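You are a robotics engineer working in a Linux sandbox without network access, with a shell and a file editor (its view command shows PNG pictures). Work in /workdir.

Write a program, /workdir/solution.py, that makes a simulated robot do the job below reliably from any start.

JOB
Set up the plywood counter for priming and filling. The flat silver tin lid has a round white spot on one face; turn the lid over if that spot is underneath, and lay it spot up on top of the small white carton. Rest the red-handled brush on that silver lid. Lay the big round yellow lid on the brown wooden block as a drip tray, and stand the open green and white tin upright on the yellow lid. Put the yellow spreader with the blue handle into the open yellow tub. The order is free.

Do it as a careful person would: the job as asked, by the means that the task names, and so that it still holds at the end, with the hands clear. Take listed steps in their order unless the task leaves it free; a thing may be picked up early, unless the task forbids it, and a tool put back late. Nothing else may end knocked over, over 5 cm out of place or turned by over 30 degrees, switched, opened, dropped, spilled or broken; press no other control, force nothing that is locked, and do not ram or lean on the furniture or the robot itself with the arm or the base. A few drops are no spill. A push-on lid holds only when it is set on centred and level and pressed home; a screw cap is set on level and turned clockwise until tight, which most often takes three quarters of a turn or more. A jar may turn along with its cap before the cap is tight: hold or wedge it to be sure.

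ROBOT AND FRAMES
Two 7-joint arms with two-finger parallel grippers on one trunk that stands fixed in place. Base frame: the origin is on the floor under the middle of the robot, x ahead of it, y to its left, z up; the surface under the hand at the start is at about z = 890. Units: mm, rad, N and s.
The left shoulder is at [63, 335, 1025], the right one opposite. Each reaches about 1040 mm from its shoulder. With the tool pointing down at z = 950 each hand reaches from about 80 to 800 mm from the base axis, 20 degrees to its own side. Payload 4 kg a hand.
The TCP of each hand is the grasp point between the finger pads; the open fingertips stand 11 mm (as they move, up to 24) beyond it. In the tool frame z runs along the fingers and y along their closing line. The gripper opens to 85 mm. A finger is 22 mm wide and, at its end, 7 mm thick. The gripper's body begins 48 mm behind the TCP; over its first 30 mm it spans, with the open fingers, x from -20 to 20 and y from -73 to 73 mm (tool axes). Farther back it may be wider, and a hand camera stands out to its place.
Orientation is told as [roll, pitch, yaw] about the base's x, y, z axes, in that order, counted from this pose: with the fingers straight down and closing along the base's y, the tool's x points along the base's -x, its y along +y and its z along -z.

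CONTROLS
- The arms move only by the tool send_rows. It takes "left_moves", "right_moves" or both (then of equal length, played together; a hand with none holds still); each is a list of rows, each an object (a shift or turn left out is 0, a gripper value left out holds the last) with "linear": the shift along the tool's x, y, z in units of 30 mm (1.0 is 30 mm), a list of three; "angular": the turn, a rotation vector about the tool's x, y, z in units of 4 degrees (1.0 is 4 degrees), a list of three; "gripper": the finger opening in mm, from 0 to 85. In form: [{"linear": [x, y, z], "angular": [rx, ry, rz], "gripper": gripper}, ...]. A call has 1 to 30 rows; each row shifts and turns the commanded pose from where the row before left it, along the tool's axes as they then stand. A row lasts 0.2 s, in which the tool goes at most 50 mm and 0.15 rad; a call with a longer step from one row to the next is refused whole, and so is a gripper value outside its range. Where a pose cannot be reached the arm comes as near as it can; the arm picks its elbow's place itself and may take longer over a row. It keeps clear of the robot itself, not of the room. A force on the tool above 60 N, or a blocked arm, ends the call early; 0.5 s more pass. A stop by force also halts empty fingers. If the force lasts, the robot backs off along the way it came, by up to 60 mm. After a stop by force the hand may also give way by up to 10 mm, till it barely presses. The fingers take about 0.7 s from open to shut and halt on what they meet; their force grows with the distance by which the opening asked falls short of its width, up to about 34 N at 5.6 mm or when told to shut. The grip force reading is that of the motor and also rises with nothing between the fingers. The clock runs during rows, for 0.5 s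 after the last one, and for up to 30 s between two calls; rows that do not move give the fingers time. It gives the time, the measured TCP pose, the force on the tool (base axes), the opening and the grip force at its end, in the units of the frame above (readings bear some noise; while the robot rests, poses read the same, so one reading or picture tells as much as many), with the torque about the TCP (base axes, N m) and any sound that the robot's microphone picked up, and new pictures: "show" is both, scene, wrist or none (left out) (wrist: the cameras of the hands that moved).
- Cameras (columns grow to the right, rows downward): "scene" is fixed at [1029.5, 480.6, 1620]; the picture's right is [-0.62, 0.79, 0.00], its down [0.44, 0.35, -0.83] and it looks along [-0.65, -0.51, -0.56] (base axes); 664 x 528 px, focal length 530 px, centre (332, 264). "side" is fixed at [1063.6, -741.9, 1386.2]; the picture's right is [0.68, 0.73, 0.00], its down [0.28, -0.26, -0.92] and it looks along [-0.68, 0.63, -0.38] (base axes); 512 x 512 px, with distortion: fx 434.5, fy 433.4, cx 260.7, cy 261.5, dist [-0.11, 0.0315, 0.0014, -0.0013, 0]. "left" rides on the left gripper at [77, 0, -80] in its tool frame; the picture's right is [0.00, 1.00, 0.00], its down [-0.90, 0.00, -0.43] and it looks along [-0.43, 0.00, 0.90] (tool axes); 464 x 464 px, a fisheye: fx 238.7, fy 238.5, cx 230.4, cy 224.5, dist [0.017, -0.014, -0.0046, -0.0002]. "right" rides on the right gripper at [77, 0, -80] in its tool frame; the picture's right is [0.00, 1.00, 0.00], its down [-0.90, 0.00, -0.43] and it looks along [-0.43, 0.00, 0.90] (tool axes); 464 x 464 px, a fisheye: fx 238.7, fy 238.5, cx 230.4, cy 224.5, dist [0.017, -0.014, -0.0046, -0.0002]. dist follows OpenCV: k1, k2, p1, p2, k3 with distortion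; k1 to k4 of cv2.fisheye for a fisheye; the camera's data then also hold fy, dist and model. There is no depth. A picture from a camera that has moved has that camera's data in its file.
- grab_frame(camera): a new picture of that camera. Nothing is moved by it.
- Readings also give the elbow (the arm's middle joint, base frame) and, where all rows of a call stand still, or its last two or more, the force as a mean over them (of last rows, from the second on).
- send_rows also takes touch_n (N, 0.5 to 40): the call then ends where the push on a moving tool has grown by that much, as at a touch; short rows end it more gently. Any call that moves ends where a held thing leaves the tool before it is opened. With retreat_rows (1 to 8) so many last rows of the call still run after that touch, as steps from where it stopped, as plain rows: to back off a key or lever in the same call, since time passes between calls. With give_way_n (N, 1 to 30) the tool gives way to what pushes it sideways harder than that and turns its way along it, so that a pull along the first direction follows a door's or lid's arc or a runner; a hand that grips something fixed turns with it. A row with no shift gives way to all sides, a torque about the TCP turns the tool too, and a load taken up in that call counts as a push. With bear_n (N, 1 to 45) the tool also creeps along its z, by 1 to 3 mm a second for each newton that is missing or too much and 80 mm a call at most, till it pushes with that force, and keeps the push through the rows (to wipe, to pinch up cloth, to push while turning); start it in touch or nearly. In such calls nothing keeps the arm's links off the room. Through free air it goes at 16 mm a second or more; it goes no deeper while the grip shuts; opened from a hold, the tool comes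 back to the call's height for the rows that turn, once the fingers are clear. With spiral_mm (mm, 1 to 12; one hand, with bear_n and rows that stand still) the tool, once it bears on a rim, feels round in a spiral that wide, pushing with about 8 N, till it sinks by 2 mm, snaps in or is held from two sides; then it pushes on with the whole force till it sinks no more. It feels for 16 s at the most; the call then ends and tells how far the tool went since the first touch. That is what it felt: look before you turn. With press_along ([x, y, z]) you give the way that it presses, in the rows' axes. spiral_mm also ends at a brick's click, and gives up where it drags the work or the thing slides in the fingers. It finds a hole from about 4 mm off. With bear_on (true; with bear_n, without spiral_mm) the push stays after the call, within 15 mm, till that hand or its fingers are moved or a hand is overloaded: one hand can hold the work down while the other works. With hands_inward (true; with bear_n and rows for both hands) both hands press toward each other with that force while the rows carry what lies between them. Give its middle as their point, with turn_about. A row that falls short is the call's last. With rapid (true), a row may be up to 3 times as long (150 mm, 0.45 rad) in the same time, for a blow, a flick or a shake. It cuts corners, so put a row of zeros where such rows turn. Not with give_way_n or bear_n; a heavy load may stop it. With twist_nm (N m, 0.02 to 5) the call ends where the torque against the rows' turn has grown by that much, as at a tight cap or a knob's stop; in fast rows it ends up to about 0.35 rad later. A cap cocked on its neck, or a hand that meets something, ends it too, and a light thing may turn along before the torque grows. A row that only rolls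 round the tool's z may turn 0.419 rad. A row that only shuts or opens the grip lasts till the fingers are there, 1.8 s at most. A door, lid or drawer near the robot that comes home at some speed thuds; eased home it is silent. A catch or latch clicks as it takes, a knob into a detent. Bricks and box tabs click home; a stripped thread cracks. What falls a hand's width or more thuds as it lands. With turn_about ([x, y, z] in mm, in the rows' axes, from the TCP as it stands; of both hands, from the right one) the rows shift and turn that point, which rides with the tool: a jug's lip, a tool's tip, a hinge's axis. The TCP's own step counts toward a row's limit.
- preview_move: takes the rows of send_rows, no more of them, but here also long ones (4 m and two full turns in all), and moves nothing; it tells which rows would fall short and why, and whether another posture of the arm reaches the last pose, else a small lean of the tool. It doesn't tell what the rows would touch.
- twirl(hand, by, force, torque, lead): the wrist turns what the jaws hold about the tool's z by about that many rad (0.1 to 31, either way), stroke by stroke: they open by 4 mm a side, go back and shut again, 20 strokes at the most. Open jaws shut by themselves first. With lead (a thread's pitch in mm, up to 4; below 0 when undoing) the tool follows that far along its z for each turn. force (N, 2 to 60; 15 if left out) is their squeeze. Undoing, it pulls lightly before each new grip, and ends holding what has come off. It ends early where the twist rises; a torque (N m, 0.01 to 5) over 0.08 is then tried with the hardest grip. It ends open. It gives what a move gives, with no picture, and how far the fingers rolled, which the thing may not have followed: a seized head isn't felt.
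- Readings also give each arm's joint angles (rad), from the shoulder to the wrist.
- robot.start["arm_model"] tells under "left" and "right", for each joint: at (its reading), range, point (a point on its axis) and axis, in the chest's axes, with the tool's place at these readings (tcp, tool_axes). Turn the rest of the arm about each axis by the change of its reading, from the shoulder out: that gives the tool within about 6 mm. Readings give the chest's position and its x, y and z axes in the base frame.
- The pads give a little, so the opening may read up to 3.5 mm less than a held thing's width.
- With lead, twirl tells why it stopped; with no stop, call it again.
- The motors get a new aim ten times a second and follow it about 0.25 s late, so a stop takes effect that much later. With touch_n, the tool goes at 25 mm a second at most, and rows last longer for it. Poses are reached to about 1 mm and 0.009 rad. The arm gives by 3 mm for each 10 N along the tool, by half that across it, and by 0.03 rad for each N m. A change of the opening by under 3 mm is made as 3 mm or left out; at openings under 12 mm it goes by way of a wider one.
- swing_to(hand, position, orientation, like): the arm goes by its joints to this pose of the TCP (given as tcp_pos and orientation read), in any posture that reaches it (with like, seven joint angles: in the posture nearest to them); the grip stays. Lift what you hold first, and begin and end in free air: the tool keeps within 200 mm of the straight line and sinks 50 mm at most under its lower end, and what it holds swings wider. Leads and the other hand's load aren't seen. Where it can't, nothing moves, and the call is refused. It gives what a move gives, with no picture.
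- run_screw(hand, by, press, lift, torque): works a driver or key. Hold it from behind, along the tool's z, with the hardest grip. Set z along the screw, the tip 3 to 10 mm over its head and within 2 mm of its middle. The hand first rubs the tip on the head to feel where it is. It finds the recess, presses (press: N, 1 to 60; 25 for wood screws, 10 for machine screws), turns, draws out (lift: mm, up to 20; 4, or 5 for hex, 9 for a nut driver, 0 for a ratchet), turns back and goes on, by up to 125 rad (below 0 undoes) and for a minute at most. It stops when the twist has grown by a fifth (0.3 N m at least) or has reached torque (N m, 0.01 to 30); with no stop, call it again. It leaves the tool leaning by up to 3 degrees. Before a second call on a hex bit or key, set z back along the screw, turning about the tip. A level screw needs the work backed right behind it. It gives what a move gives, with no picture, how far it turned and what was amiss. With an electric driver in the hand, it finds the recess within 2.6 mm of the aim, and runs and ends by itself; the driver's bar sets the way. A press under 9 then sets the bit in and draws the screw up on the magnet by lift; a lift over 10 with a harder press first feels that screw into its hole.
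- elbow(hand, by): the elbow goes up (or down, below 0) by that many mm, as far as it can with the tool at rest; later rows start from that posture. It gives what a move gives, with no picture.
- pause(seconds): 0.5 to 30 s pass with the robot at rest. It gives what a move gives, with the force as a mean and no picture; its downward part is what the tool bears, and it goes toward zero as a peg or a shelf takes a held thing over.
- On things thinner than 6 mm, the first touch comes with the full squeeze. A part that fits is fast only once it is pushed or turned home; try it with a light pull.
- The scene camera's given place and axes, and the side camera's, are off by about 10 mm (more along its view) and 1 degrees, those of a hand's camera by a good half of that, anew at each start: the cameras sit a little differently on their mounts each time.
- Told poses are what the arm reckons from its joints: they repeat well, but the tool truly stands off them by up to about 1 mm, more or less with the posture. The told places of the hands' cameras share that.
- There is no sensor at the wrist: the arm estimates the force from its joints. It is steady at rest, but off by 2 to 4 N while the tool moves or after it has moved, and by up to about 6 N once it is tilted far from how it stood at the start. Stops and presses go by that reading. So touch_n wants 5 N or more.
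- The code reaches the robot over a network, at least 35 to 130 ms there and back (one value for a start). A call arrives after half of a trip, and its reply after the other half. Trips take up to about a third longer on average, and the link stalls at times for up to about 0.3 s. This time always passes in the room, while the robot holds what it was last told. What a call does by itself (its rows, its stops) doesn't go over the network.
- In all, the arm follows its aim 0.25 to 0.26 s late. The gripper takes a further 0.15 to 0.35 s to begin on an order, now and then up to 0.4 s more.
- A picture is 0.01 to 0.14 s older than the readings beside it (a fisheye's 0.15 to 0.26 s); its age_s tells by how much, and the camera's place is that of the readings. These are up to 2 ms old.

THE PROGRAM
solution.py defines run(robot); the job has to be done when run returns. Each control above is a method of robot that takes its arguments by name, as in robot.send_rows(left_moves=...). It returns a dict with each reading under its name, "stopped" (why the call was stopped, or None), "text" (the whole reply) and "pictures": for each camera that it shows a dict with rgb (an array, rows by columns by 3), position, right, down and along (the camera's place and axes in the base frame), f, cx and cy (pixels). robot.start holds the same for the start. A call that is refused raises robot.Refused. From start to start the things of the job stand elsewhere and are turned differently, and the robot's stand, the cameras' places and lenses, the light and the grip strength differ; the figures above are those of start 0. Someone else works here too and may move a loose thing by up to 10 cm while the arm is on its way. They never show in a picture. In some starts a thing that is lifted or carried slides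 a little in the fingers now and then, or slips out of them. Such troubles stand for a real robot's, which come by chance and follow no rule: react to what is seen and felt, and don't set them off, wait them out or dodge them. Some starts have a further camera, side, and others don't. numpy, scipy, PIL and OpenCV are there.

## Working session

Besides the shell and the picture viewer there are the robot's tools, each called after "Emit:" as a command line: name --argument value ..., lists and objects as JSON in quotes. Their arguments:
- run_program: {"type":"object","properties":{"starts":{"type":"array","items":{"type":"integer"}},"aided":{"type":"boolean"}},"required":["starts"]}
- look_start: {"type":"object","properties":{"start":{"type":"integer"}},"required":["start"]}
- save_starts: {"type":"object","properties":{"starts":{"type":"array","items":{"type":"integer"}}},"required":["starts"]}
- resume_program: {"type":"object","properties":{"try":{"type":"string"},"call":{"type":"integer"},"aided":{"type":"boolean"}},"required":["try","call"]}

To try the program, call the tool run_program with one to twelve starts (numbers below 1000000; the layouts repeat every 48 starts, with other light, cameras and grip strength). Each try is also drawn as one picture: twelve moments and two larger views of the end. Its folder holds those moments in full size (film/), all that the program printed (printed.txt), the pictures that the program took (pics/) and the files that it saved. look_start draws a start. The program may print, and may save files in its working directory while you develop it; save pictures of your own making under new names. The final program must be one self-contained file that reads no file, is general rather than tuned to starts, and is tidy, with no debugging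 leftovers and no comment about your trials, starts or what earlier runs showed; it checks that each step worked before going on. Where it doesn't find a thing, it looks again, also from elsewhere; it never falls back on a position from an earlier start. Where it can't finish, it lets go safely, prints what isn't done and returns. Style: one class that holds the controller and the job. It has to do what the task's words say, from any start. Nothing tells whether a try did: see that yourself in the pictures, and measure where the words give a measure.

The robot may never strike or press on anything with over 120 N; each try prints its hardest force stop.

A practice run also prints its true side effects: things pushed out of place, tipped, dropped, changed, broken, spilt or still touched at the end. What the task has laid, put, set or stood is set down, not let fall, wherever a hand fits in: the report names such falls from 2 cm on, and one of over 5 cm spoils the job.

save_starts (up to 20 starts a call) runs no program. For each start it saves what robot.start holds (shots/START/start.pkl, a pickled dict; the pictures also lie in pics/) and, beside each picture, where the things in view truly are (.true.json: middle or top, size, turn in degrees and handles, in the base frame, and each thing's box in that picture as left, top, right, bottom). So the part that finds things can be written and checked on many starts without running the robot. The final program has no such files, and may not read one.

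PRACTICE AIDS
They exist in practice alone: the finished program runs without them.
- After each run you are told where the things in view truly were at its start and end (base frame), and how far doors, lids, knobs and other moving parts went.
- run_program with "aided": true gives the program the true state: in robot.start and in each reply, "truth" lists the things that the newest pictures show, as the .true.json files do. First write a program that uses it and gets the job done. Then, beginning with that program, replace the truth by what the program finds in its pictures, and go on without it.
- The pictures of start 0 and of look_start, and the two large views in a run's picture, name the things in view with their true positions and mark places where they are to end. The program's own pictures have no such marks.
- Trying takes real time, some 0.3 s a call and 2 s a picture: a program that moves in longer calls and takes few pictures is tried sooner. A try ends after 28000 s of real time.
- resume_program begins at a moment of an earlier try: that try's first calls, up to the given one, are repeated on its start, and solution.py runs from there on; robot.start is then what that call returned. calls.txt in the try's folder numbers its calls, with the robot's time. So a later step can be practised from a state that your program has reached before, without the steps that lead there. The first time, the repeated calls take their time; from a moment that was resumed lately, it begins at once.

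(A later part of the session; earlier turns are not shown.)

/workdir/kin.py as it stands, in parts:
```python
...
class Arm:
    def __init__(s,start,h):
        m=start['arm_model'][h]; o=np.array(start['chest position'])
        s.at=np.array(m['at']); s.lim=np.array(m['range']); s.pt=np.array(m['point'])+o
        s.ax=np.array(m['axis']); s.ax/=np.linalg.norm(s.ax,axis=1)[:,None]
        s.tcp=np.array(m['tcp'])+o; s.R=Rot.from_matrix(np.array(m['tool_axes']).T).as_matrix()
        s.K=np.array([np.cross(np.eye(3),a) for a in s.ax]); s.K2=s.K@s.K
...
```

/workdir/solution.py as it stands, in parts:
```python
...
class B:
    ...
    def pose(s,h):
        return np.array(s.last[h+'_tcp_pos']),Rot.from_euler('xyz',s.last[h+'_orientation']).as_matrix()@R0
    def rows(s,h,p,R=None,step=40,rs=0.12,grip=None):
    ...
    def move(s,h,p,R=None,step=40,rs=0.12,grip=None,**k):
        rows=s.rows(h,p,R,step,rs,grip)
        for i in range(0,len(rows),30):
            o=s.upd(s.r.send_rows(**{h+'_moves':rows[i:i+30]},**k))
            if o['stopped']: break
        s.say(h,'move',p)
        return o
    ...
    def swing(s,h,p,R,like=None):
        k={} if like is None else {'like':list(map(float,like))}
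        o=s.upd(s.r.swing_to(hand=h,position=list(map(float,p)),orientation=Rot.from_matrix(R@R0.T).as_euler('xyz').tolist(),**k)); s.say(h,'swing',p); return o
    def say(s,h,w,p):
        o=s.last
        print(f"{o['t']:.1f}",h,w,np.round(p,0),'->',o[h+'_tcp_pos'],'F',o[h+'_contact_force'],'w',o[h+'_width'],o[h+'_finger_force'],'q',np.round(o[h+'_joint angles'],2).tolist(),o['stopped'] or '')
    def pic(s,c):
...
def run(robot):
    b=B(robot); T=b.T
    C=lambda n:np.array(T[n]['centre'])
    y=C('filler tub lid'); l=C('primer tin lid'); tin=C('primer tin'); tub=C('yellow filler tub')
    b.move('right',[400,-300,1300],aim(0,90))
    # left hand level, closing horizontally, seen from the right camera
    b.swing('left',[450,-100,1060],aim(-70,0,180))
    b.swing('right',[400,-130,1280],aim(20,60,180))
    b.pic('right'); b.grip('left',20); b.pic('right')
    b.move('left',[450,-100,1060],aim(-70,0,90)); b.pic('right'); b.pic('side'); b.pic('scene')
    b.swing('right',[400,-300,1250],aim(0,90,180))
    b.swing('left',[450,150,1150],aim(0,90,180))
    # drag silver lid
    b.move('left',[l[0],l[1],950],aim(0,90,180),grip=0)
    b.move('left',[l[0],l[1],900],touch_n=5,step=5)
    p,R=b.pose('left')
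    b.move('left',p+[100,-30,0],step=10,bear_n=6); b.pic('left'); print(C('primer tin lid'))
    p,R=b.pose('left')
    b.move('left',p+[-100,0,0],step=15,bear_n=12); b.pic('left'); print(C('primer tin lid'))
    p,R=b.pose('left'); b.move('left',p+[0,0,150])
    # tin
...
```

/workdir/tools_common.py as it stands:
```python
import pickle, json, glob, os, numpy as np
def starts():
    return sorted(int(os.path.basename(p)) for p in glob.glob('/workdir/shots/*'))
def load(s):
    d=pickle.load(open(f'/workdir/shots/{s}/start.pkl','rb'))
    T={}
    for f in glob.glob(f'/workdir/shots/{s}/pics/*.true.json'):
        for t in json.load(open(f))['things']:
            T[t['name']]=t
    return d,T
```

View /workdir/v/a.png

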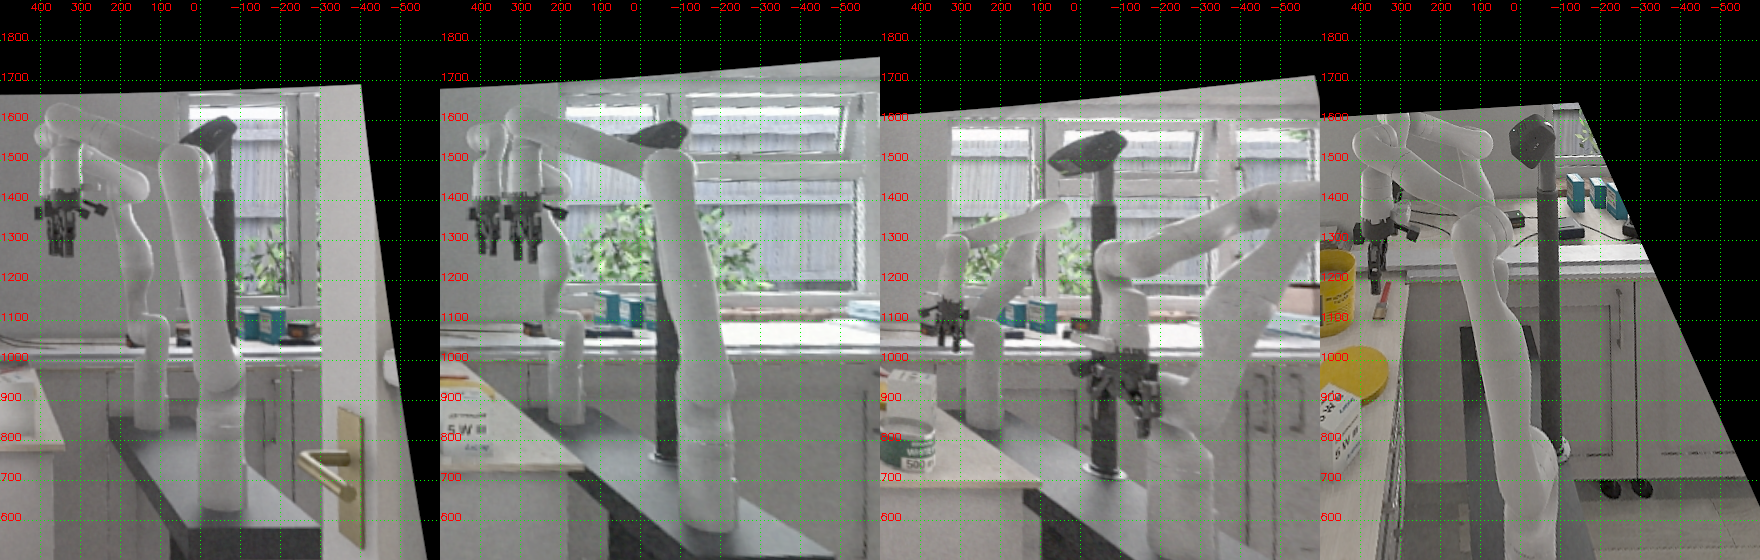

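```bash
cd /workdir
mkdir -p src; cat > src/head.py <<'E'
"""Sets up the counter for priming and filling.

The hand cameras find the things. Both lids are too wide for the jaws, so each is slid
over an edge of the counter and taken by its faces. The tin is carried by its wall, the
brush and the spreader by their handles. Every step is looked at again before the next.
Units are mm, N and, for headings, dips and rolls, degrees. A pose is a 4 x 4 matrix.
"""
from types import SimpleNamespace

import cv2
import numpy as np
from scipy import ndimage, sparse
from scipy.optimize import least_squares
from scipy.sparse.csgraph import dijkstra
from scipy.spatial.transform import Rotation

HANDS = ("left", "right")
TOP = 890.0
UP = np.array([0.0, 0.0, 1.0])
TOOL_AT_ZERO = np.diag([-1.0, 1.0, -1.0])
WRIST = 309.0

# Half length, half width and height. A thing's pose is at the middle of its underside.
SIZE = {
    "silver lid": (56.0, 56.0, 9.0),
    "yellow lid": (97.0, 97.0, 21.0),
    "tin": (52.0, 52.0, 70.0),
    "tub": (91.0, 91.0, 178.0),
    "carton": (47.5, 47.5, 110.0),
    "block": (100.0, 80.0, 27.0),
    "brush": (102.5, 19.0, 14.0),
    "spreader": (82.5, 32.0, 16.0),
}
ROUND = ("silver lid", "yellow lid", "tin", "tub")
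LIDS = ("silver lid", "yellow lid")
GOAL = {"yellow lid": "block", "tin": "yellow lid", "spreader": "tub",
        "silver lid": "carton", "brush": "silver lid"}


class CounterJob:
    """The controller of both arms and the job that they do."""

    def __init__(self, robot):
        self.robot = robot
        self.now = robot.start
        self.random = np.random.default_rng(0)
        self.arms = {hand: self.read_arm(hand) for hand in HANDS}
        self.held = {hand: None for hand in HANDS}
        self.things = {}
        self.clutter = []
        self.counter = None

    # ---------------------------------------------------------------- geometry

    @staticmethod
    def towards(heading):
        angle = np.radians(heading)
        return np.stack([np.cos(angle), np.sin(angle), np.zeros_like(angle)], -1)

    @staticmethod
    def bearing(vector):
        return float(np.degrees(np.arctan2(vector[1], vector[0])))

    @staticmethod
    def pose(position, axes=np.eye(3)):
        result = np.eye(4)
        result[:3, :3], result[:3, 3] = axes, position
        return result

    @staticmethod
    def turn(axis, degrees):
        cos, sin = np.cos(np.radians(degrees)), np.sin(np.radians(degrees))
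        first, second = {"x": (1, 2), "y": (2, 0), "z": (0, 1)}[axis]
        result = np.eye(3)
        result[first, first] = result[second, second] = cos
        result[first, second], result[second, first] = -sin, sin
        return result

    def flat(self, position, heading=0.0):
        return self.pose(position, self.turn("z", heading))

    def aim(self, heading, dip, roll):
        """Tool axes. The camera is below the tool at roll 0 and above it at roll 180."""
        return self.turn("z", heading) @ self.turn("y", 90 + dip) @ self.turn("z", roll)

    def shifted(self, pose, shift):
        return self.pose(pose[:3, 3] + shift, pose[:3, :3])

    @staticmethod
    def apply(pose, points):
        return points @ np.swapaxes(pose[..., :3, :3], -1, -2) + pose[..., None, :3, 3]

    @staticmethod
    def between(first, last, shares):
        """Poses on the straight way from first to last; the shares run along axis -3."""
        shares = np.asarray(shares)[:, None]
        delta = np.swapaxes(first[..., :3, :3], -1, -2) @ last[..., :3, :3]
        spin = Rotation.from_matrix(delta.reshape(-1, 3, 3)).as_rotvec()[:, None] * shares
        result = np.repeat(first[..., None, :, :], len(shares), -3)
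        result[..., :3, :3] @= Rotation.from_rotvec(spin.reshape(-1, 3)).as_matrix().reshape(
            result[..., :3, :3].shape)
        result[..., :3, 3] += shares * (last - first)[..., None, :3, 3]
        return result

    def ring(self, radius, height, count):
        return radius * self.towards(np.arange(count) * 360.0 / count) + height * UP

    def at(self, name):
        return self.things[name][:3, 3]

    def heading(self, name):
        return self.bearing(self.things[name][:3, 0])

    def top_of(self, name):
        return self.at(name) + SIZE[name][2] * self.things[name][:3, 2]

E
cat > src/motion.py <<'E'
    # -------------------------------------------------------------- kinematics

    def read_arm(self, hand):
        model = self.now["arm_model"][hand]
        chest = self.pose(self.now["chest position"], np.array(self.now["chest axes"]).T)
        points = self.apply(chest, np.array(model["point"] + [model["tcp"]]))
        axes = np.array(model["axis"]) @ chest[:3, :3].T
        axes /= np.linalg.norm(axes, axis=1, keepdims=True)
        cross = np.array([np.cross(np.eye(3), axis) for axis in axes])
        tool = Rotation.from_matrix(chest[:3, :3] @ np.array(model["tool_axes"]).T).as_matrix()
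        low, high = np.array(model["range"]).T
        return SimpleNamespace(at=np.array(model["at"]), low=low, high=high, points=points,
                               axes=axes, cross=cross, cross2=cross @ cross, tool=tool)

    def forward(self, hand, joints):
        """Tool poses, joint points and joint axes for a batch of postures."""
        arm = self.arms[hand]
        change = (np.atleast_2d(joints) - arm.at)[..., None, None]
        turns = np.eye(3) + np.sin(change) * arm.cross + (1 - np.cos(change)) * arm.cross2
        frame = np.tile(np.eye(3), (len(change), 1, 1))
        points, axes = [np.tile(arm.points[0], (len(change), 1))], []
        for joint, link in enumerate(np.diff(arm.points, axis=0)):
            axes.append(frame @ arm.axes[joint])
            frame = frame @ turns[:, joint]
            points.append(points[-1] + frame @ link)
        tools = np.tile(np.eye(4), (len(change), 1, 1))
        tools[:, :3, :3], tools[:, :3, 3] = frame @ arm.tool, points[-1]
        return tools, np.stack(points[:-1], 1), np.stack(axes, 1)

    def inverse(self, hand, targets, joints, rounds, easing=0):
        """Postures for the targets; the first rounds ease off the stops and lift the elbow."""
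        arm = self.arms[hand]
        middle, half = (arm.high + arm.low) / 2, (arm.high - arm.low) / 2
        for count in range(rounds):
            tools, points, axes = self.forward(hand, joints)
            delta = targets[:, :3, :3] @ np.swapaxes(tools[:, :3, :3], 1, 2)
            error = np.hstack([(targets - tools)[:, :3, 3] / 300,
                               Rotation.from_matrix(delta, ).as_rotvec()])
            lever = np.cross(axes, tools[:, None, :3, 3] - points) / 300
            jacobian = np.swapaxes(np.concatenate([lever, axes], 2), 1, 2)
            wish = np.zeros_like(joints)
            if count < easing:
                wish = -0.6 * ((joints - middle) / half) ** 7
                wish[:, :3] += np.cross(axes[:, :3], points[:, 3:4] - points[:, :3])[..., 2] / 2500
            square = jacobian @ np.swapaxes(jacobian, 1, 2) + 0.002 * np.eye(6)
            rest = np.linalg.solve(square, error[..., None] - jacobian @ wish[..., None])
            step = wish + (np.swapaxes(jacobian, 1, 2) @ rest)[..., 0]
            step *= np.minimum(1, 0.6 / (np.abs(step).max(1, keepdims=True) + 1e-9))
            joints = np.clip(joints + step, arm.low + 0.08, arm.high - 0.08)
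        return joints, np.linalg.norm(error, axis=1) < 0.006

    def joints(self, hand):
        return np.array(self.now[hand + "_joint angles"])

    def width(self, hand):
        return self.now[hand + "_width"]

    def tool(self, hand):
        axes = Rotation.from_euler("xyz", self.now[hand + "_orientation"]).as_matrix()
        return self.pose(self.now[hand + "_tcp_pos"], axes @ TOOL_AT_ZERO)

    @staticmethod
    def other(hand):
        return HANDS[1 - HANDS.index(hand)]

    # --------------------------------------------------------------- clearance

    @staticmethod
    def tip(width):
        """How far the fingertips stand beyond the TCP at this opening."""
        return np.sqrt(57 ** 2 - (width / 2 - 7) ** 2) - 33.4

    def on_corner(self, point, axes, width):
        """The tool pose that puts the lowest part of the fingertips on this point."""
        across = np.clip(-6 * axes[2, :2], -1, 1) * [11, width / 2 + 7]
        return self.pose(point - axes @ [*across, self.tip(width)], axes)

    def hand_balls(self, width):
        """Balls (x, y, z, radius) in the tool frame that fill the hand and its cameras."""
        half, tip = width / 2, self.tip(width)
        link = np.array([7, half + 18, tip - 50, 11])
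        knuckle = np.array([7, 52 + 0.09 * width, -68 - 0.2 * width, 11])
        quarter = [(7.5, half + 3.5, tip - 3.5, 3.5), link, (link + knuckle) / 2, knuckle,
                   *[(4.5, half + 6.5, tip - back, 6.5) for back in (12, 24, 35)]]
        balls = [np.multiply(ball, (x, y, 1, 1))
                 for ball in quarter for x in (1, -1) for y in (1, -1)]
        balls += [(0, y, z, 20) for y in (-22, 22) for z in (-68, -90)]
        balls += [(0, 0, -118, 38), (0, 0, -150, 39), (0, 0, -190, 42), (0, 0, -230, 43),
                  (0, 0, -270, 50), (0, 0, -WRIST, 55), (-45, 0, -92, 16), (-45, 0, -113, 16),
                  (78, 0, -100, 24), (55, -25, -163, 26), (55, 25, -163, 26)]
        return np.array(balls, float)

    def thing_balls(self, name):
        length, breadth, height = SIZE[name]
        if name == "tin":
            radius = 12.0
            points = np.vstack([self.ring(length - radius, z, 10) for z in (12, 35, 58)])
        elif name in LIDS:
            radius = height / 2
            points = np.vstack([self.ring(share * (length - radius), radius, count)
                                for share, count in ((1, 24), (0.55, 10), (0, 1))])
        else:
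            radius = height / 2
            points = [(x, 0, radius) for x in np.linspace(-1, 1, 11) * (length - radius)]
            points += [(length - radius, y * (breadth - radius), radius) for y in (-1, 1)]
        return np.column_stack([points, np.full(len(points), radius)])

    def load_balls(self, width, load):
        """The balls of the hand, followed by those of what it holds."""
        if load is None:
            return self.hand_balls(width)
        balls = self.thing_balls(load.name)
        balls[:, :3] = self.apply(load.hold, balls[:, :3])
        return np.vstack([self.hand_balls(width), balls])

    @staticmethod
    def link_balls(points):
        shares = np.array([0.25, 0.5, 0.75, 1.0])[:, None]
        upper = points[:, 1:2] + shares * (points[:, 3:4] - points[:, 1:2])
        fore = points[:, 3:4] + shares * (points[:, 5:6] - points[:, 3:4])
        return np.concatenate([upper, fore], 1), np.array([52, 50, 55, 66, 52, 46, 50, 55.0])

    def arm_balls(self, hand):
        """Where the whole arm is now, in the base frame."""
        links, radii = self.link_balls(self.forward(hand, self.joints(hand))[1])
        balls = self.load_balls(self.width(hand), self.held[hand])
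        balls[:, :3] = self.apply(self.tool(hand), balls[:, :3])
        return np.vstack([np.column_stack([links[0], radii]), balls])

    def solid(self, pose, size, circle=None):
        """A box, or with circle a disc or a tube of that middle radius, standing on the pose."""
        middle = self.shifted(pose, pose[:3, 2] * size[2] / 2)
        return np.linalg.inv(middle), np.array([size[0], size[1], size[2] / 2]), circle

    def thing_solid(self, name):
        length, breadth, height = SIZE[name]
        if name == "tub":
            return self.solid(self.things[name], (5, 5, height), length - 4)
        return self.solid(self.things[name], SIZE[name], 0 if name in ROUND else None)

    def solids(self, skip=()):
        """The counter, the worktop and wall on its right, and all that stands on it."""
        gone = {load.name for load in self.held.values() if load} | set(skip)
        result = [self.thing_solid(name) for name in self.things if name not in gone]
        if self.counter is None:
            return result + [self.solid(self.flat((1170, 0, 0)), (1000, 900, TOP + 200))]
        frame, span = self.counter.frame, self.counter.span
        if "counter" not in gone:
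            result.append(self.solid(frame @ self.flat((1000, -1000, -900)), (1000, 1000, 900)))
        for start, height in ((span, 45), (span + 170, 250), (span + 330, 2000)):
            side = frame @ self.flat((0, -start - 1000, -900))
            result.append(self.solid(side, (3000, 1000, 900 + height)))
        return result + self.clutter

    def body_solids(self):
        """The robot's mounting plate, its mast and head, and the feet of both arms."""
        feet = [self.solid(self.flat((*arm.points[0, :2], 700)), (50, 50, 380), 0)
                for arm in self.arms.values()]
        return [self.solid(self.flat((32, 0, 0)), (135, 465, 745)),
                self.solid(self.flat((-60, 0, 700)), (42, 42, 800), 0),
                self.solid(self.flat((-30, 0, 1460)), (100, 130, 160))] + feet

    def distance(self, points, solids):
        """From each point to the nearest solid; below zero inside one."""
        result = np.full(points.shape[:-1], 1e4)
        for inward, half, circle in solids:
            local = np.abs(points @ inward[:3, :3].T + inward[:3, 3])
            if circle is not None:
                local[..., 0] = np.abs(np.hypot(local[..., 0], local[..., 1]) - circle)
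                local[..., 1] = 0
            local -= half
            outside = np.sqrt((np.maximum(local, 0) ** 2).sum(-1))
            result = np.minimum(result, outside + np.minimum(local.max(-1), 0))
        return result

    def inside(self, points):
        """How far the points lie within the counter's near and left edges."""
        local = (points - self.counter.frame[:3, 3]) @ self.counter.frame[:3, :3]
        return np.minimum(local[..., 0], -local[..., 1])

    def hand_gap(self, tools, balls, solids):
        points = self.apply(tools, balls[:, :3])
        return (self.distance(points, solids) - balls[:, 3]).min(-1)

    def arm_gap(self, hand, joints, balls, solids):
        """The room left between the arm's links and the solids, and all of it and the robot."""
        tools, points, _ = self.forward(hand, joints)
        links, radii = self.link_balls(points)
        coarse = np.vstack([[(0, 0, -10, 42), (0, 45, -60, 36), (0, -45, -60, 36)],
                            balls[balls[:, 3] > 21], balls[len(self.hand_balls(0)):][::2]])
        ends = self.apply(tools, coarse[:, :3])
        every = np.concatenate([links[:, 2:], ends], 1)
        sizes = np.concatenate([radii[2:], coarse[:, 3]])
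        others = self.arm_balls(self.other(hand))
        others = others[(others[:, 3] > 10) | (np.arange(len(others)) % 4 == 0)]
        apart = sparse_distances = np.sqrt(np.maximum(
            (every ** 2).sum(-1)[..., None] + (others[:, :3] ** 2).sum(-1)
            - 2 * every @ others[:, :3].T, 0))
        own = np.linalg.norm(ends[:, :, None] - links[:, None, :4], axis=-1)
        return np.min([(self.distance(links[:, 1:7], solids) - radii[1:7]).min(1) - 10,
                       (self.distance(every, self.body_solids()) - sizes).min(1),
                       (apart - sizes[:, None] - others[:, 3]).min((1, 2)) - 25,
                       (own - coarse[:, 3, None] - radii[:4]).min((1, 2))], 0)

    # ---------------------------------------------------------------- planning

    def choose(self, hand, options, width, skip=(), load=None, need=3.0):
        """The best of (cost, poses) options that the arm can follow, with its first posture."""
        if not options:
            return None
        keys = np.array([poses for _, poses in options])
        legs = [self.between(keys[:, n], keys[:, n + 1], (1 / 3, 2 / 3, 1))
                for n in range(keys.shape[1] - 1)]
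        paths = np.concatenate([keys[:, :1]] + legs, 1)
        wrists = paths[..., :3, 3] - WRIST * paths[..., :3, 2]
        reach = np.linalg.norm(wrists - self.arms[hand].points[1], axis=-1)
        usable = np.flatnonzero((reach.min(1) > 265) & (reach.max(1) < 723))
        balls, solids = self.load_balls(width, load), self.solids(skip)
        gaps = self.hand_gap(paths[usable], balls, solids).min(1)
        costs = np.array([options[n][0] for n in usable]) + np.clip(need + 20 - gaps, 0, 20) / 10
        costs += np.clip(reach.max(1)[usable] - 690, 0, None) / 30
        order = [n for n in np.argsort(costs) if gaps[n] > need]
        best = None
        for start in range(0, min(len(order), 120), 15):
            batch = order[start:start + 15]
            if best and best.cost < costs[batch[0]] + 1.0:
                break
            postures, strain = self.postures(hand, paths[usable[batch]], balls)
            total = strain + costs[batch]
            winner = int(np.argmin(total))
            if np.isfinite(total[winner]) and (best is None or total[winner] < best.cost):
                index = usable[batch[winner]]
                best = SimpleNamespace(hand=hand, cost=total[winner], joints=postures[winner],
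                                       poses=list(keys[index]), index=index)
        return best

    def postures(self, hand, paths, balls, tries=14):
        """For each path the posture to begin it in, and how awkward the arm gets on it."""
        arm, present = self.arms[hand], self.joints(hand)
        seeds = self.random.uniform(arm.low, arm.high, (len(paths), tries, 7)) * 0.7
        seeds[:, 1:tries // 2] = present + 0.5 * seeds[:, 1:tries // 2]
        seeds[:, 0] = present
        paths = np.repeat(paths, tries, 0)
        first, valid = self.inverse(hand, paths[:, 0], seeds.reshape(-1, 7), 26, 18)
        strain = np.where(valid, 0.25 * np.linalg.norm(first - present, axis=1), np.inf)
        worst, joints, solids = np.zeros(len(paths)), first.copy(), self.solids()
        for step in range(paths.shape[1]):
            alive = np.flatnonzero(np.isfinite(strain))
            if not len(alive):
                break
            joints[alive], valid = self.inverse(hand, paths[alive, step], joints[alive], 5)
            gap = self.arm_gap(hand, joints[alive], balls, solids)
            slack = np.minimum(joints[alive] - arm.low, arm.high - joints[alive]).min(1)
            awkward = np.clip(0.55 - slack, 0, None) * 6 + np.clip(60 - gap, 0, None) / 25
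            worst[alive] = np.maximum(worst[alive], awkward)
            strain[alive[~valid | (gap < 18) | (slack < 0.15)]] = np.inf
        strain = (strain + worst).reshape(-1, tries)
        pick = np.arange(len(strain)), strain.argmin(1)
        return first.reshape(-1, tries, 7)[pick], strain[pick]

    def route(self, hand, goal, level):
        """A clear way in joint space, as a list of legs. With level, the load doesn't tilt."""
        arm, start, load = self.arms[hand], self.joints(hand), self.held[hand]
        balls, solids = self.load_balls(self.width(hand), load), self.solids()
        upward = self.forward(hand, start)[0][0, 2, :3]

        def room(joints):
            tools = self.forward(hand, joints)[0]
            gaps = [self.hand_gap(tools, balls, solids), self.arm_gap(hand, joints, balls, solids)]
            if load:
                middle = (tools @ load.hold)[:, :3, 3]
                gaps += [self.inside(middle), TOP + 340 - middle[:, 2]]
            return np.min(gaps, 0)

        ends = np.array([start, goal])
        spare = room(ends) - 2

        def leg(first, last):
            """The postures from first towards last as far as they are clear, and if all are."""
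            count = int(np.abs(last - first).max() / 0.05) + 2
            joints, valid = np.linspace(first, last, count), np.ones(count, bool)
            if level:
                tools = self.forward(hand, joints)[0]
                tilted = tools[:, :3, :3] @ upward
                spin = np.cross(tilted, UP)
                spin *= (np.arccos(np.clip(tilted[:, 2], -1, 1))
                         / (np.linalg.norm(spin, axis=1) + 1e-9))[:, None]
                tools[:, :3, :3] = Rotation.from_rotvec(spin).as_matrix() @ tools[:, :3, :3]
                joints, valid = self.inverse(hand, tools, joints, 5)
                valid[1:] &= np.abs(np.diff(joints, axis=0)).max(1) < 0.15
            away = np.abs(joints[:, None] - ends).max(2)
            valid &= room(joints) > np.minimum((spare + 40 * away).min(1), 35)
            valid[0] = True
            return (joints, True) if valid.all() else (joints[:np.argmin(valid)], False)

        legs = self.connect(start, goal, leg, arm.low + 0.15, arm.high - 0.15)
        if legs is None:
            return None
        for _ in range(50 if len(legs) > 1 else 0):
            points = [(n, k) for n, part in enumerate(legs) for k in range(len(part))]
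            (a, i), (b, k) = (points[n] for n in np.sort(self.random.choice(len(points), 2)))
            if a < b:
                cut, clear = leg(legs[a][i], legs[b][k])
                if clear:
                    legs[a:b + 1] = [part for part in (legs[a][:i + 1], cut, legs[b][k:])
                                     if len(part) > 1]
        return legs

    def connect(self, start, goal, leg, low, high):
        """Grows a tree of legs from each end until the two meet."""
        direct, clear = leg(start, goal)
        if clear:
            return [direct]
        trees = [[(start, None, None)], [(goal, None, None)]]

        def grow(tree, target):
            nearest = int(np.argmin([np.abs(node[0] - target).sum() for node in tree]))
            part, whole = leg(tree[nearest][0], target)
            if len(part) > 2 or whole:
                tree.append((part[-1], nearest, part))
                return True, whole
            return False, False

        def branch(tree):
            node, parts = tree[-1], []
            while node[1] is not None:
                parts.append(node[2])
                node = tree[node[1]]
            return parts

        for count in range(1500):
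            ours, theirs = trees[count % 2], trees[1 - count % 2]
            centre = start + self.random.random() * (goal - start)
            if count % 4 > 1:
                centre = ours[self.random.integers(len(ours))][0]
            target = np.clip(centre + self.random.normal(0, min(1.2, 0.3 + count / 200), 7),
                             low, high)
            if grow(ours, target)[0] and grow(theirs, ours[-1][0])[1]:
                return branch(trees[0])[::-1] + [part[::-1] for part in branch(trees[1])]
        return None

    # ------------------------------------------------------------------ moving

    def command(self, control, **arguments):
        """Calls a control of the robot and keeps its readings. False if stopped or refused."""
        try:
            reply = getattr(self.robot, control)(**arguments)
        except self.robot.Refused:
            return False
        self.now = {**self.now, **reply}
        return not reply["stopped"]

    def swing(self, hand, joints):
        tool = self.forward(hand, joints)[0][0]
        axes = tool[:3, :3] @ TOOL_AT_ZERO
        yaw = np.arctan2(axes[1, 0], axes[0, 0])
        rest = self.turn("z", -np.degrees(yaw)) @ axes
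        angles = [np.arctan2(-rest[1, 2], rest[1, 1]), np.arctan2(-rest[2, 0], rest[0, 0]), yaw]
        return self.command("swing_to", hand=hand, position=tool[:3, 3].tolist(),
                            orientation=np.array(angles).tolist(), like=joints.tolist())

    def waypoints(self, hand, leg):
        """As few postures of a leg as keep the swings between them on it."""
        result, first = [], 0
        places = self.forward(hand, leg)[0][:, :3, 3]
        while first < len(leg) - 1:
            last = first + 1
            while last + 1 < len(leg):
                part = slice(first, last + 2)
                count = last + 2 - first
                bent = np.abs(leg[part] - np.linspace(leg[first], leg[last + 1], count)).max()
                bow = places[part] - np.linspace(places[first], places[last + 1], count)
                if bent > 0.025 or np.abs(bow).max() > 40:
                    break
                last += 1
            result.append(leg[last])
            first = last
        return result

    def travel(self, plan, level=False):
        """Takes the arm through free air to where a plan begins."""
        hand = plan.hand
        for _ in range(3):
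            if np.abs(self.joints(hand) - plan.joints).max() < 0.06:
                return self.move(hand, plan.poses[:1])
            legs = self.route(hand, plan.joints, level)
            if legs is None:
                return False
            if all(self.swing(hand, joints) and self.still_holds(hand)
                   for leg in legs for joints in self.waypoints(hand, leg)):
                return self.move(hand, plan.poses[:1]) if self.miss(hand, plan.poses[0]) > 8 else True
            if not self.still_holds(hand):
                return False
        return False

    def miss(self, hand, pose):
        return np.linalg.norm(self.tool(hand)[:3, 3] - pose[:3, 3])

    def move(self, hand, poses, step=25.0, opening=None, **manner):
        """Moves the tool in straight lines through the poses. False if it didn't get there."""
        rows, last = [], self.tool(hand)
        for pose in poses:
            angle = Rotation.from_matrix(last[:3, :3].T @ pose[:3, :3]).magnitude()
            count = int(max(np.linalg.norm(pose[:3, 3] - last[:3, 3]), 300 * angle) / step) + 1
            for following in self.between(last, pose, np.arange(1, count + 1) / count):
                delta = np.linalg.inv(last) @ following
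                spin = Rotation.from_matrix(delta[:3, :3]).as_rotvec(degrees=True)
                rows.append({"linear": (delta[:3, 3] / 30).tolist(), "angular": (spin / 4).tolist()})
                last = following
        if opening is not None:
            rows[0]["gripper"] = opening
        return all(self.command("send_rows", **{hand + "_moves": rows[n:n + 30]}, **manner)
                   for n in range(0, len(rows), 30)) and self.miss(hand, last) < 10

    def jaws(self, hand, opening):
        if opening == 0 or abs(self.width(hand) - opening) > 3:
            self.command("send_rows", **{hand + "_moves": [{"gripper": float(opening)}]})

    def still_holds(self, hand):
        load = self.held[hand]
        return load is None or self.width(hand) > 0.5 * load.width

E
cat > src/job_test.py <<'E'
NAMES={'primer tin lid':'silver lid','downlight box':'carton','filler tub lid':'yellow lid','oak worktop offcut':'block','primer tin':'tin','plastic spreader':'spreader','yellow filler tub':'tub','paint brush':'brush'}
class Dev(CounterJob):
    def command(self,control,**a):
        import time
        try: reply=getattr(self.robot,control)(**a)
        except self.robot.Refused as e:
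            print('REFUSED',control,str(e)[:200]); return False
        self.now={**self.now,**reply}
        h=a.get('hand') or [k[:-6] for k in a if k.endswith('_moves')][0]; o=self.now
        print(f"{o['t']:.1f}",h,control,o[h+'_tcp_pos'],'F',o[h+'_contact_force'],'w',o[h+'_width'],'q',np.round(o[h+'_joint angles'],2).tolist(), 'dq %.2f'%np.abs(np.array(a['like'])-self.joints(h)).max() if 'like' in a else '',(o['stopped'] or '')[:70])
        return not reply['stopped']
    def truth(self,o=None):
        o=o or self.robot.grab_frame(camera='scene')
        print('truth',[(NAMES[t['name']],t['centre'],t['tilt']) for t in o['truth'] if NAMES[t['name']] in GOAL])
        for t in o['truth']:
            n=NAMES[t['name']]; z=t['foot_top_z'][1]-SIZE[n][2]
            self.things[n]=self.flat((*t['centre'][:2],max(z,TOP) if n!='brush' else TOP),t['yaw'])
def run(robot):
    j=Dev(robot); j.truth(robot.start); y=j.at('yellow lid').copy()
    j.counter=SimpleNamespace(frame=j.flat((y[0]-122,y[1]+475,TOP)),span=930)
    def park(h):
        s=1 if h=='left' else -1
        j.travel(j.choose(h,[(0,[j.pose((300,s*480,1230),j.aim(hd,80,r))]) for hd in (-30,0,30) for r in (0,90,180,270)],85))
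    def drag(h,name,to):
        a=j.top_of(name); b=np.array([*to,a[2]])
        opts=[]
        for hd in range(0,360,30):
            A=j.aim(hd,90,180); p=j.on_corner(a+6*UP,A,0); q=j.on_corner(b+6*UP,A,0)
            opts.append((0,[j.shifted(p,60*UP),p,q,j.shifted(q,60*UP)]))
        pl=j.choose(h,opts,0,skip=[name]); j.jaws(h,0); j.travel(pl); j.move(h,pl.poses[1:2])
        j.move(h,[j.shifted(pl.poses[1],-12*UP)],step=4,touch_n=5)
        j.move(h,[j.shifted(j.tool(h),b-a)],step=10,bear_n=6); j.move(h,pl.poses[3:]); j.truth()
    def edge(h,name,depth,heads):
        R,_,H=SIZE[name]; c=j.at(name)+(H/2+1)*UP; opts=[]
        for hd in heads:
            for r in (90,270):
                g=j.pose(c-j.towards(hd)*(R-depth+j.tip(H)),j.aim(hd,0,r))
                opts.append((abs(hd-np.mean(heads))/40,[j.shifted(g,-60*j.towards(hd)),g,j.shifted(g,40*UP+20*j.towards(hd)),j.shifted(g,80*UP+70*j.towards(hd))]))
        pl=j.choose(h,opts,45,skip=[name]); print('edge',pl.cost,pl.joints.round(2),opts[pl.index][0]); j.jaws(h,45); print(j.travel(pl))
        j.move(h,pl.poses[1:2],step=15); j.move(h,pl.poses[1:2]); j.jaws(h,0); robot.grab_frame(camera='side')
        j.held[h]=SimpleNamespace(name=name,hold=np.linalg.inv(j.tool(h))@j.flat(j.at(name)+UP,j.bearing(j.tool(h)[:3,2])),width=j.width(h))
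        j.move(h,pl.poses[2:],step=15); j.truth(); robot.grab_frame(camera=h); robot.pause(seconds=10); j.truth()
    park('left')
    drag('right','yellow lid',(y[0]-122+50,y[1]-40)); edge('right','yellow lid',22,range(-30,31,10))
    h='right'; load=j.held[h]; opts=[]
    for hd in range(-60,61,10):
        f=j.towards(hd); ax=j.things['block'][:3,:3]
        off=0
        while j.distance(j.top_of('block')-10*UP+np.array([-f*(97-22+off)+s*np.cross(UP,f) for s in (-11,11)]),[j.thing_solid('block')]).min()<6: off+=2
        c=j.top_of('block')-off*f; F=j.flat(c,hd); inv=np.linalg.inv(load.hold)
        F1=F@j.flat((97,0,2))@j.pose((0,0,0),j.turn('y',8))@j.flat((-97,0,0)); T1=F1@inv
        A=j.turn('z',hd)@j.turn('y',28)@inv[:3,:3]; up=j.turn('z',hd)@j.turn('y',28)@UP
        T2=j.pose(c-97*f-4*UP+25*up,A); T3=j.shifted(T2,-45*A[:,2])
        opts.append((off/30,[j.shifted(F@inv,70*UP),T1,T2,T3,j.shifted(T3,60*UP)]))
    pl=j.choose(h,opts,50,skip=['block']); print('place',pl.cost,pl.index,opts[pl.index][0]*30); print(j.travel(pl,level=True)); j.truth()
    j.move(h,pl.poses[1:2],step=10); j.truth(); j.jaws(h,50); j.held[h]=None; j.move(h,pl.poses[2:3],step=8); j.truth(); j.move(h,pl.poses[3:],step=15); j.truth()
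    park('right')
    drag('left','silver lid',(500,173)); drag('left','silver lid',(520,y[1]+475-22)); edge('left','silver lid',22,range(-110,-49,10))
    h='left'; load=j.held[h]; opts=[]
    for k in range(4):
        hd=j.heading('carton')+90*k; f=j.towards(hd); F=j.flat(j.top_of('carton')-18*f+2.5*UP,hd)@j.pose((0,0,9),j.turn('x',180)); T=F@np.linalg.inv(load.hold)
        opts.append((0,[j.shifted(T,50*UP),T,j.shifted(T,-45*f),j.shifted(T,-45*f+60*UP)]))
    pl=j.choose(h,opts,40,skip=['carton']); print('place',pl.cost,pl.index); print(j.travel(pl)); j.truth()
    j.move(h,pl.poses[1:2],step=10); j.jaws(h,40); j.held[h]=None; j.move(h,pl.poses[2:],step=15); j.truth()
    c=j.top_of('silver lid')
    j.jaws(h,85); j.travel(j.choose(h,[(0,[j.pose(c+120*UP-j.aim(hd,72,180)@[45,0,0],j.aim(hd,72,180))]) for hd in range(0,360,30)],85)); robot.grab_frame(camera=h)
E
cat src/head.py src/motion.py src/job_test.py > solution.py; python3 -m py_compile solution.py
```

```text
(no output)
```

Emit:
run_program --starts '[0]' --aided true

```text
start 0: the program crashed; ended at 16 s after 9 calls; force stops 0; side effects: none; picture: runs/006_start0/film.png
truly, at the start (base frame, mm): primer tin lid middle [360.0, 173.0, 894.0], turned -12.0 degrees; downlight box middle [390.0, 318.0, 945.0], turned -12.0 degrees; filler tub lid middle [310.0, -100.0, 906.0], turned -90.0 degrees; oak worktop offcut middle [579.0, -48.0, 903.0], turned 100.0 degrees; primer tin middle [628.0, 254.0, 925.0], turned -137.0 degrees; plastic spreader middle [673.0, -356.0, 898.0], turned 177.0 degrees; yellow filler tub middle [457.0, -387.0, 979.0], turned -75.0 degrees; paint brush middle [282.0, -430.0, 896.0], turned 101.0 degrees
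truly, at the end (base frame, mm): primer tin lid middle [360.0, 173.0, 894.0], turned -12.0 degrees; downlight box middle [390.0, 318.0, 945.0], turned -12.0 degrees; filler tub lid middle [239.0, -137.0, 907.0], turned -91.0 degrees; oak worktop offcut middle [579.0, -48.0, 903.0], turned 100.0 degrees; primer tin middle [628.0, 254.0, 925.0], turned -137.0 degrees; plastic spreader middle [673.0, -356.0, 898.0], turned 177.0 degrees; yellow filler tub middle [457.0, -387.0, 979.0], turned -75.0 degrees; paint brush middle [282.0, -430.0, 896.0], turned 101.0 degrees; peninsula top drawer middle [416.0, -75.0, 788.0], slid to 0.0 (shut 0.0, open 410.0)
truly, parts that move: peninsula top drawer slides from 0 (shut) to 410 (open) mm: 0 at the start, 0 to 0 on the way, 0 at the end
truth [('silver lid', [360.0, 173.0, 894.0], 180), ('yellow lid', [310.0, -100.0, 906.0], 0), ('tin', [628.0, 254.0, 925.0], 0), ('spreader', [673.0, -356.0, 898.0], 0), ('brush', [282.0, -430.0, 896.0], 1)]
3.0 left swing_to [344.0, 422.4, 1239.2] F [-0.5, -0.2, 0.4] w 85.2 q [-0.13, -0.11, 0.14, 1.35, 0.04, 1.76, 1.74] dq 0.03 
4.3 left swing_to [299.6, 480.5, 1229.6] F [-1.6, -1.3, 0.3] w 85.2 q [-0.31, -0.18, 0.19, 1.44, 0.04, 1.7, 1.56] dq 0.02 
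6.7 right send_rows [337.4, -165.9, 1259.8] F [0.2, 0.4, -0.6] w 0.0 q [0.47, 0.08, -0.07, 1.08, 0.0, 1.98, 2.61]  
9.8 right swing_to [309.7, -99.7, 1000.1] F [1.3, 0.8, -0.2] w 0.0 q [0.32, 0.16, -0.48, 1.86, 0.09, 1.14, 2.3] dq 0.04 
11.0 right send_rows [310.4, -99.4, 939.7] F [0.2, 0.7, 0.0] w 0.0 q [0.34, 0.24, -0.48, 1.99, 0.13, 0.94, 2.26]  
12.2 right send_rows [310.8, -101.0, 935.5] F [-0.4, 0.8, 0.5] w 0.0 q [0.34, 0.25, -0.48, 2.0, 0.14, 0.92, 2.25]  stopped in row 3 (right hand): the force on the tool changed by as muc
14.5 right send_rows [239.6, -137.7, 935.1] F [0.0, 1.6, 6.7] w 0.0 q [0.32, 0.07, -0.52, 2.2, 0.05, 0.87, 2.27]  
15.8 right send_rows [236.4, -142.0, 998.1] F [-1.0, 0.2, -0.3] w 0.0 q [0.29, -0.05, -0.49, 2.07, -0.02, 1.12, 2.37]  
truth [('silver lid', [360.0, 173.0, 894.0], 180), ('yellow lid', [239.0, -137.0, 907.0], 0), ('tin', [628.0, 254.0, 925.0], 0), ('spreader', [673.0, -356.0, 898.0], 0), ('brush', [282.0, -430.0, 896.0], 1)]
Traceback (most recent call last):
  File "solution.py", line 582, in run
    drag('right','yellow lid',(y[0]-122+50,y[1]-40)); edge('right','yellow lid',22,range(-30,31,10))
                                                      ~~~~^^^^^^^^^^^^^^^^^^^^^^^^^^^^^^^^^^^^^^^^^^
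  File "solution.py", line 577, in edge
    pl=j.choose(h,opts,45,skip=[name]); print('edge',pl.cost,pl.joints.round(2),opts[pl.index][0]); j.jaws(h,45); print(j.travel(pl))
                                                     ^^^^^^^
AttributeError: 'NoneType' object has no attribute 'cost'
```

```bash
cd /workdir; cat > t1.py <<'E'
from solution import *
from tools_common import *
import time
np.set_printoptions(precision=2,suppress=True,linewidth=170)
d,T=load(0); d['truth']=list(T.values())
j=Dev(SimpleNamespace(start=d)); j.truth(d)
j.now['left_joint angles']=[-0.31, -0.18, 0.19, 1.44, 0.04, 1.7, 1.56]; j.now['left_tcp_pos']=[299.6, 480.5, 1229.6]
for ex in (188,238,288,388):
  j.counter=SimpleNamespace(frame=j.flat((ex,375,TOP)),span=930)
  for h in ('right','left'):
    res=[]
    for y in range(-250,251,50):
      j.things['yellow lid']=j.flat((ex+45,y,TOP))
      R,_,H=SIZE['yellow lid']; c=j.at('yellow lid')+(H/2+1)*UP; opts=[]
      for hd in range(-50,51,10):
        for r in (90,270):
          g=j.pose(c-j.towards(hd)*(R-22+j.tip(H)),j.aim(hd,0,r))
          opts.append((0,[j.shifted(g,-35*j.towards(hd)),g,j.shifted(g,30*UP)],(hd,r)))
      t=time.time(); pl=j.choose(h,[o[:2] for o in opts],45,skip=list(SIZE))
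      if pl: res.append((y,round(float(pl.cost),1),opts[pl.index][2]))
    print(ex,h,res,round(time.time()-t,2))
E
python3 t1.py
```

```text
truth [('silver lid', [360.0, 173.0, 894.0], 180), ('yellow lid', [310.0, -100.0, 906.0], 0), ('tin', [628.0, 254.0, 925.0], 0), ('spreader', [673.0, -356.0, 898.0], 0), ('brush', [282.0, -430.0, 896.0], 1)]
188 right [(-250, 3.5, (-20, 90)), (-200, 3.5, (-10, 90)), (-150, 3.8, (0, 270)), (-100, 3.6, (10, 270)), (-50, 3.8, (-30, 90)), (0, 2.9, (-30, 90)), (50, 2.0, (-20, 90)), (100, 1.6, (-10, 90)), (150, 2.1, (0, 270)), (200, 1.5, (0, 270)), (250, 1.8, (20, 270))] 0.03
188 left [(-250, 2.3, (-20, 90)), (-200, 1.5, (0, 90)), (-150, 1.9, (0, 270)), (-100, 1.4, (10, 270)), (-50, 1.6, (20, 270)), (0, 2.7, (30, 270)), (50, 3.6, (30, 270)), (100, 3.8, (-10, 90)), (150, 3.8, (0, 270)), (200, 3.3, (10, 270)), (250, 3.2, (20, 270))] 0.03
238 right [(-250, 5.0, (-20, 90)), (-200, 4.0, (-10, 90)), (-50, 3.0, (-30, 90)), (0, 2.3, (-20, 90)), (50, 1.6, (-20, 90)), (100, 1.7, (-10, 270)), (150, 1.7, (0, 270)), (200, 2.7, (0, 270)), (250, 2.0, (10, 270))] 0.03
238 left [(-250, 2.5, (-10, 90)), (-200, 1.9, (0, 90)), (-150, 1.7, (0, 90)), (-100, 1.6, (10, 270)), (-50, 1.2, (20, 270)), (0, 2.1, (20, 270)), (50, 2.8, (30, 270)), (200, 3.9, (10, 270)), (250, 4.7, (20, 270))] 0.02
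288 right [(0, 3.3, (-30, 90)), (50, 2.4, (-20, 90)), (100, 2.2, (-10, 90)), (150, 2.6, (0, 90)), (200, 4.6, (0, 270)), (250, 2.5, (10, 270))] 0.03
288 left [(-150, 2.3, (0, 270)), (-100, 2.0, (10, 270)), (-50, 2.1, (20, 270)), (0, 2.8, (30, 270))] 0.01
388 right [(-250, 3.9, (-40, 270)), (-200, 4.6, (-40, 90)), (-150, 4.6, (-40, 90)), (200, 4.4, (10, 90)), (250, 6.1, (40, 270))] 0.03
388 left [(-250, 3.3, (-10, 90)), (-200, 3.9, (-10, 90)), (100, 4.6, (40, 90)), (200, 4.3, (40, 270)), (250, 3.6, (40, 90))] 0.02
```

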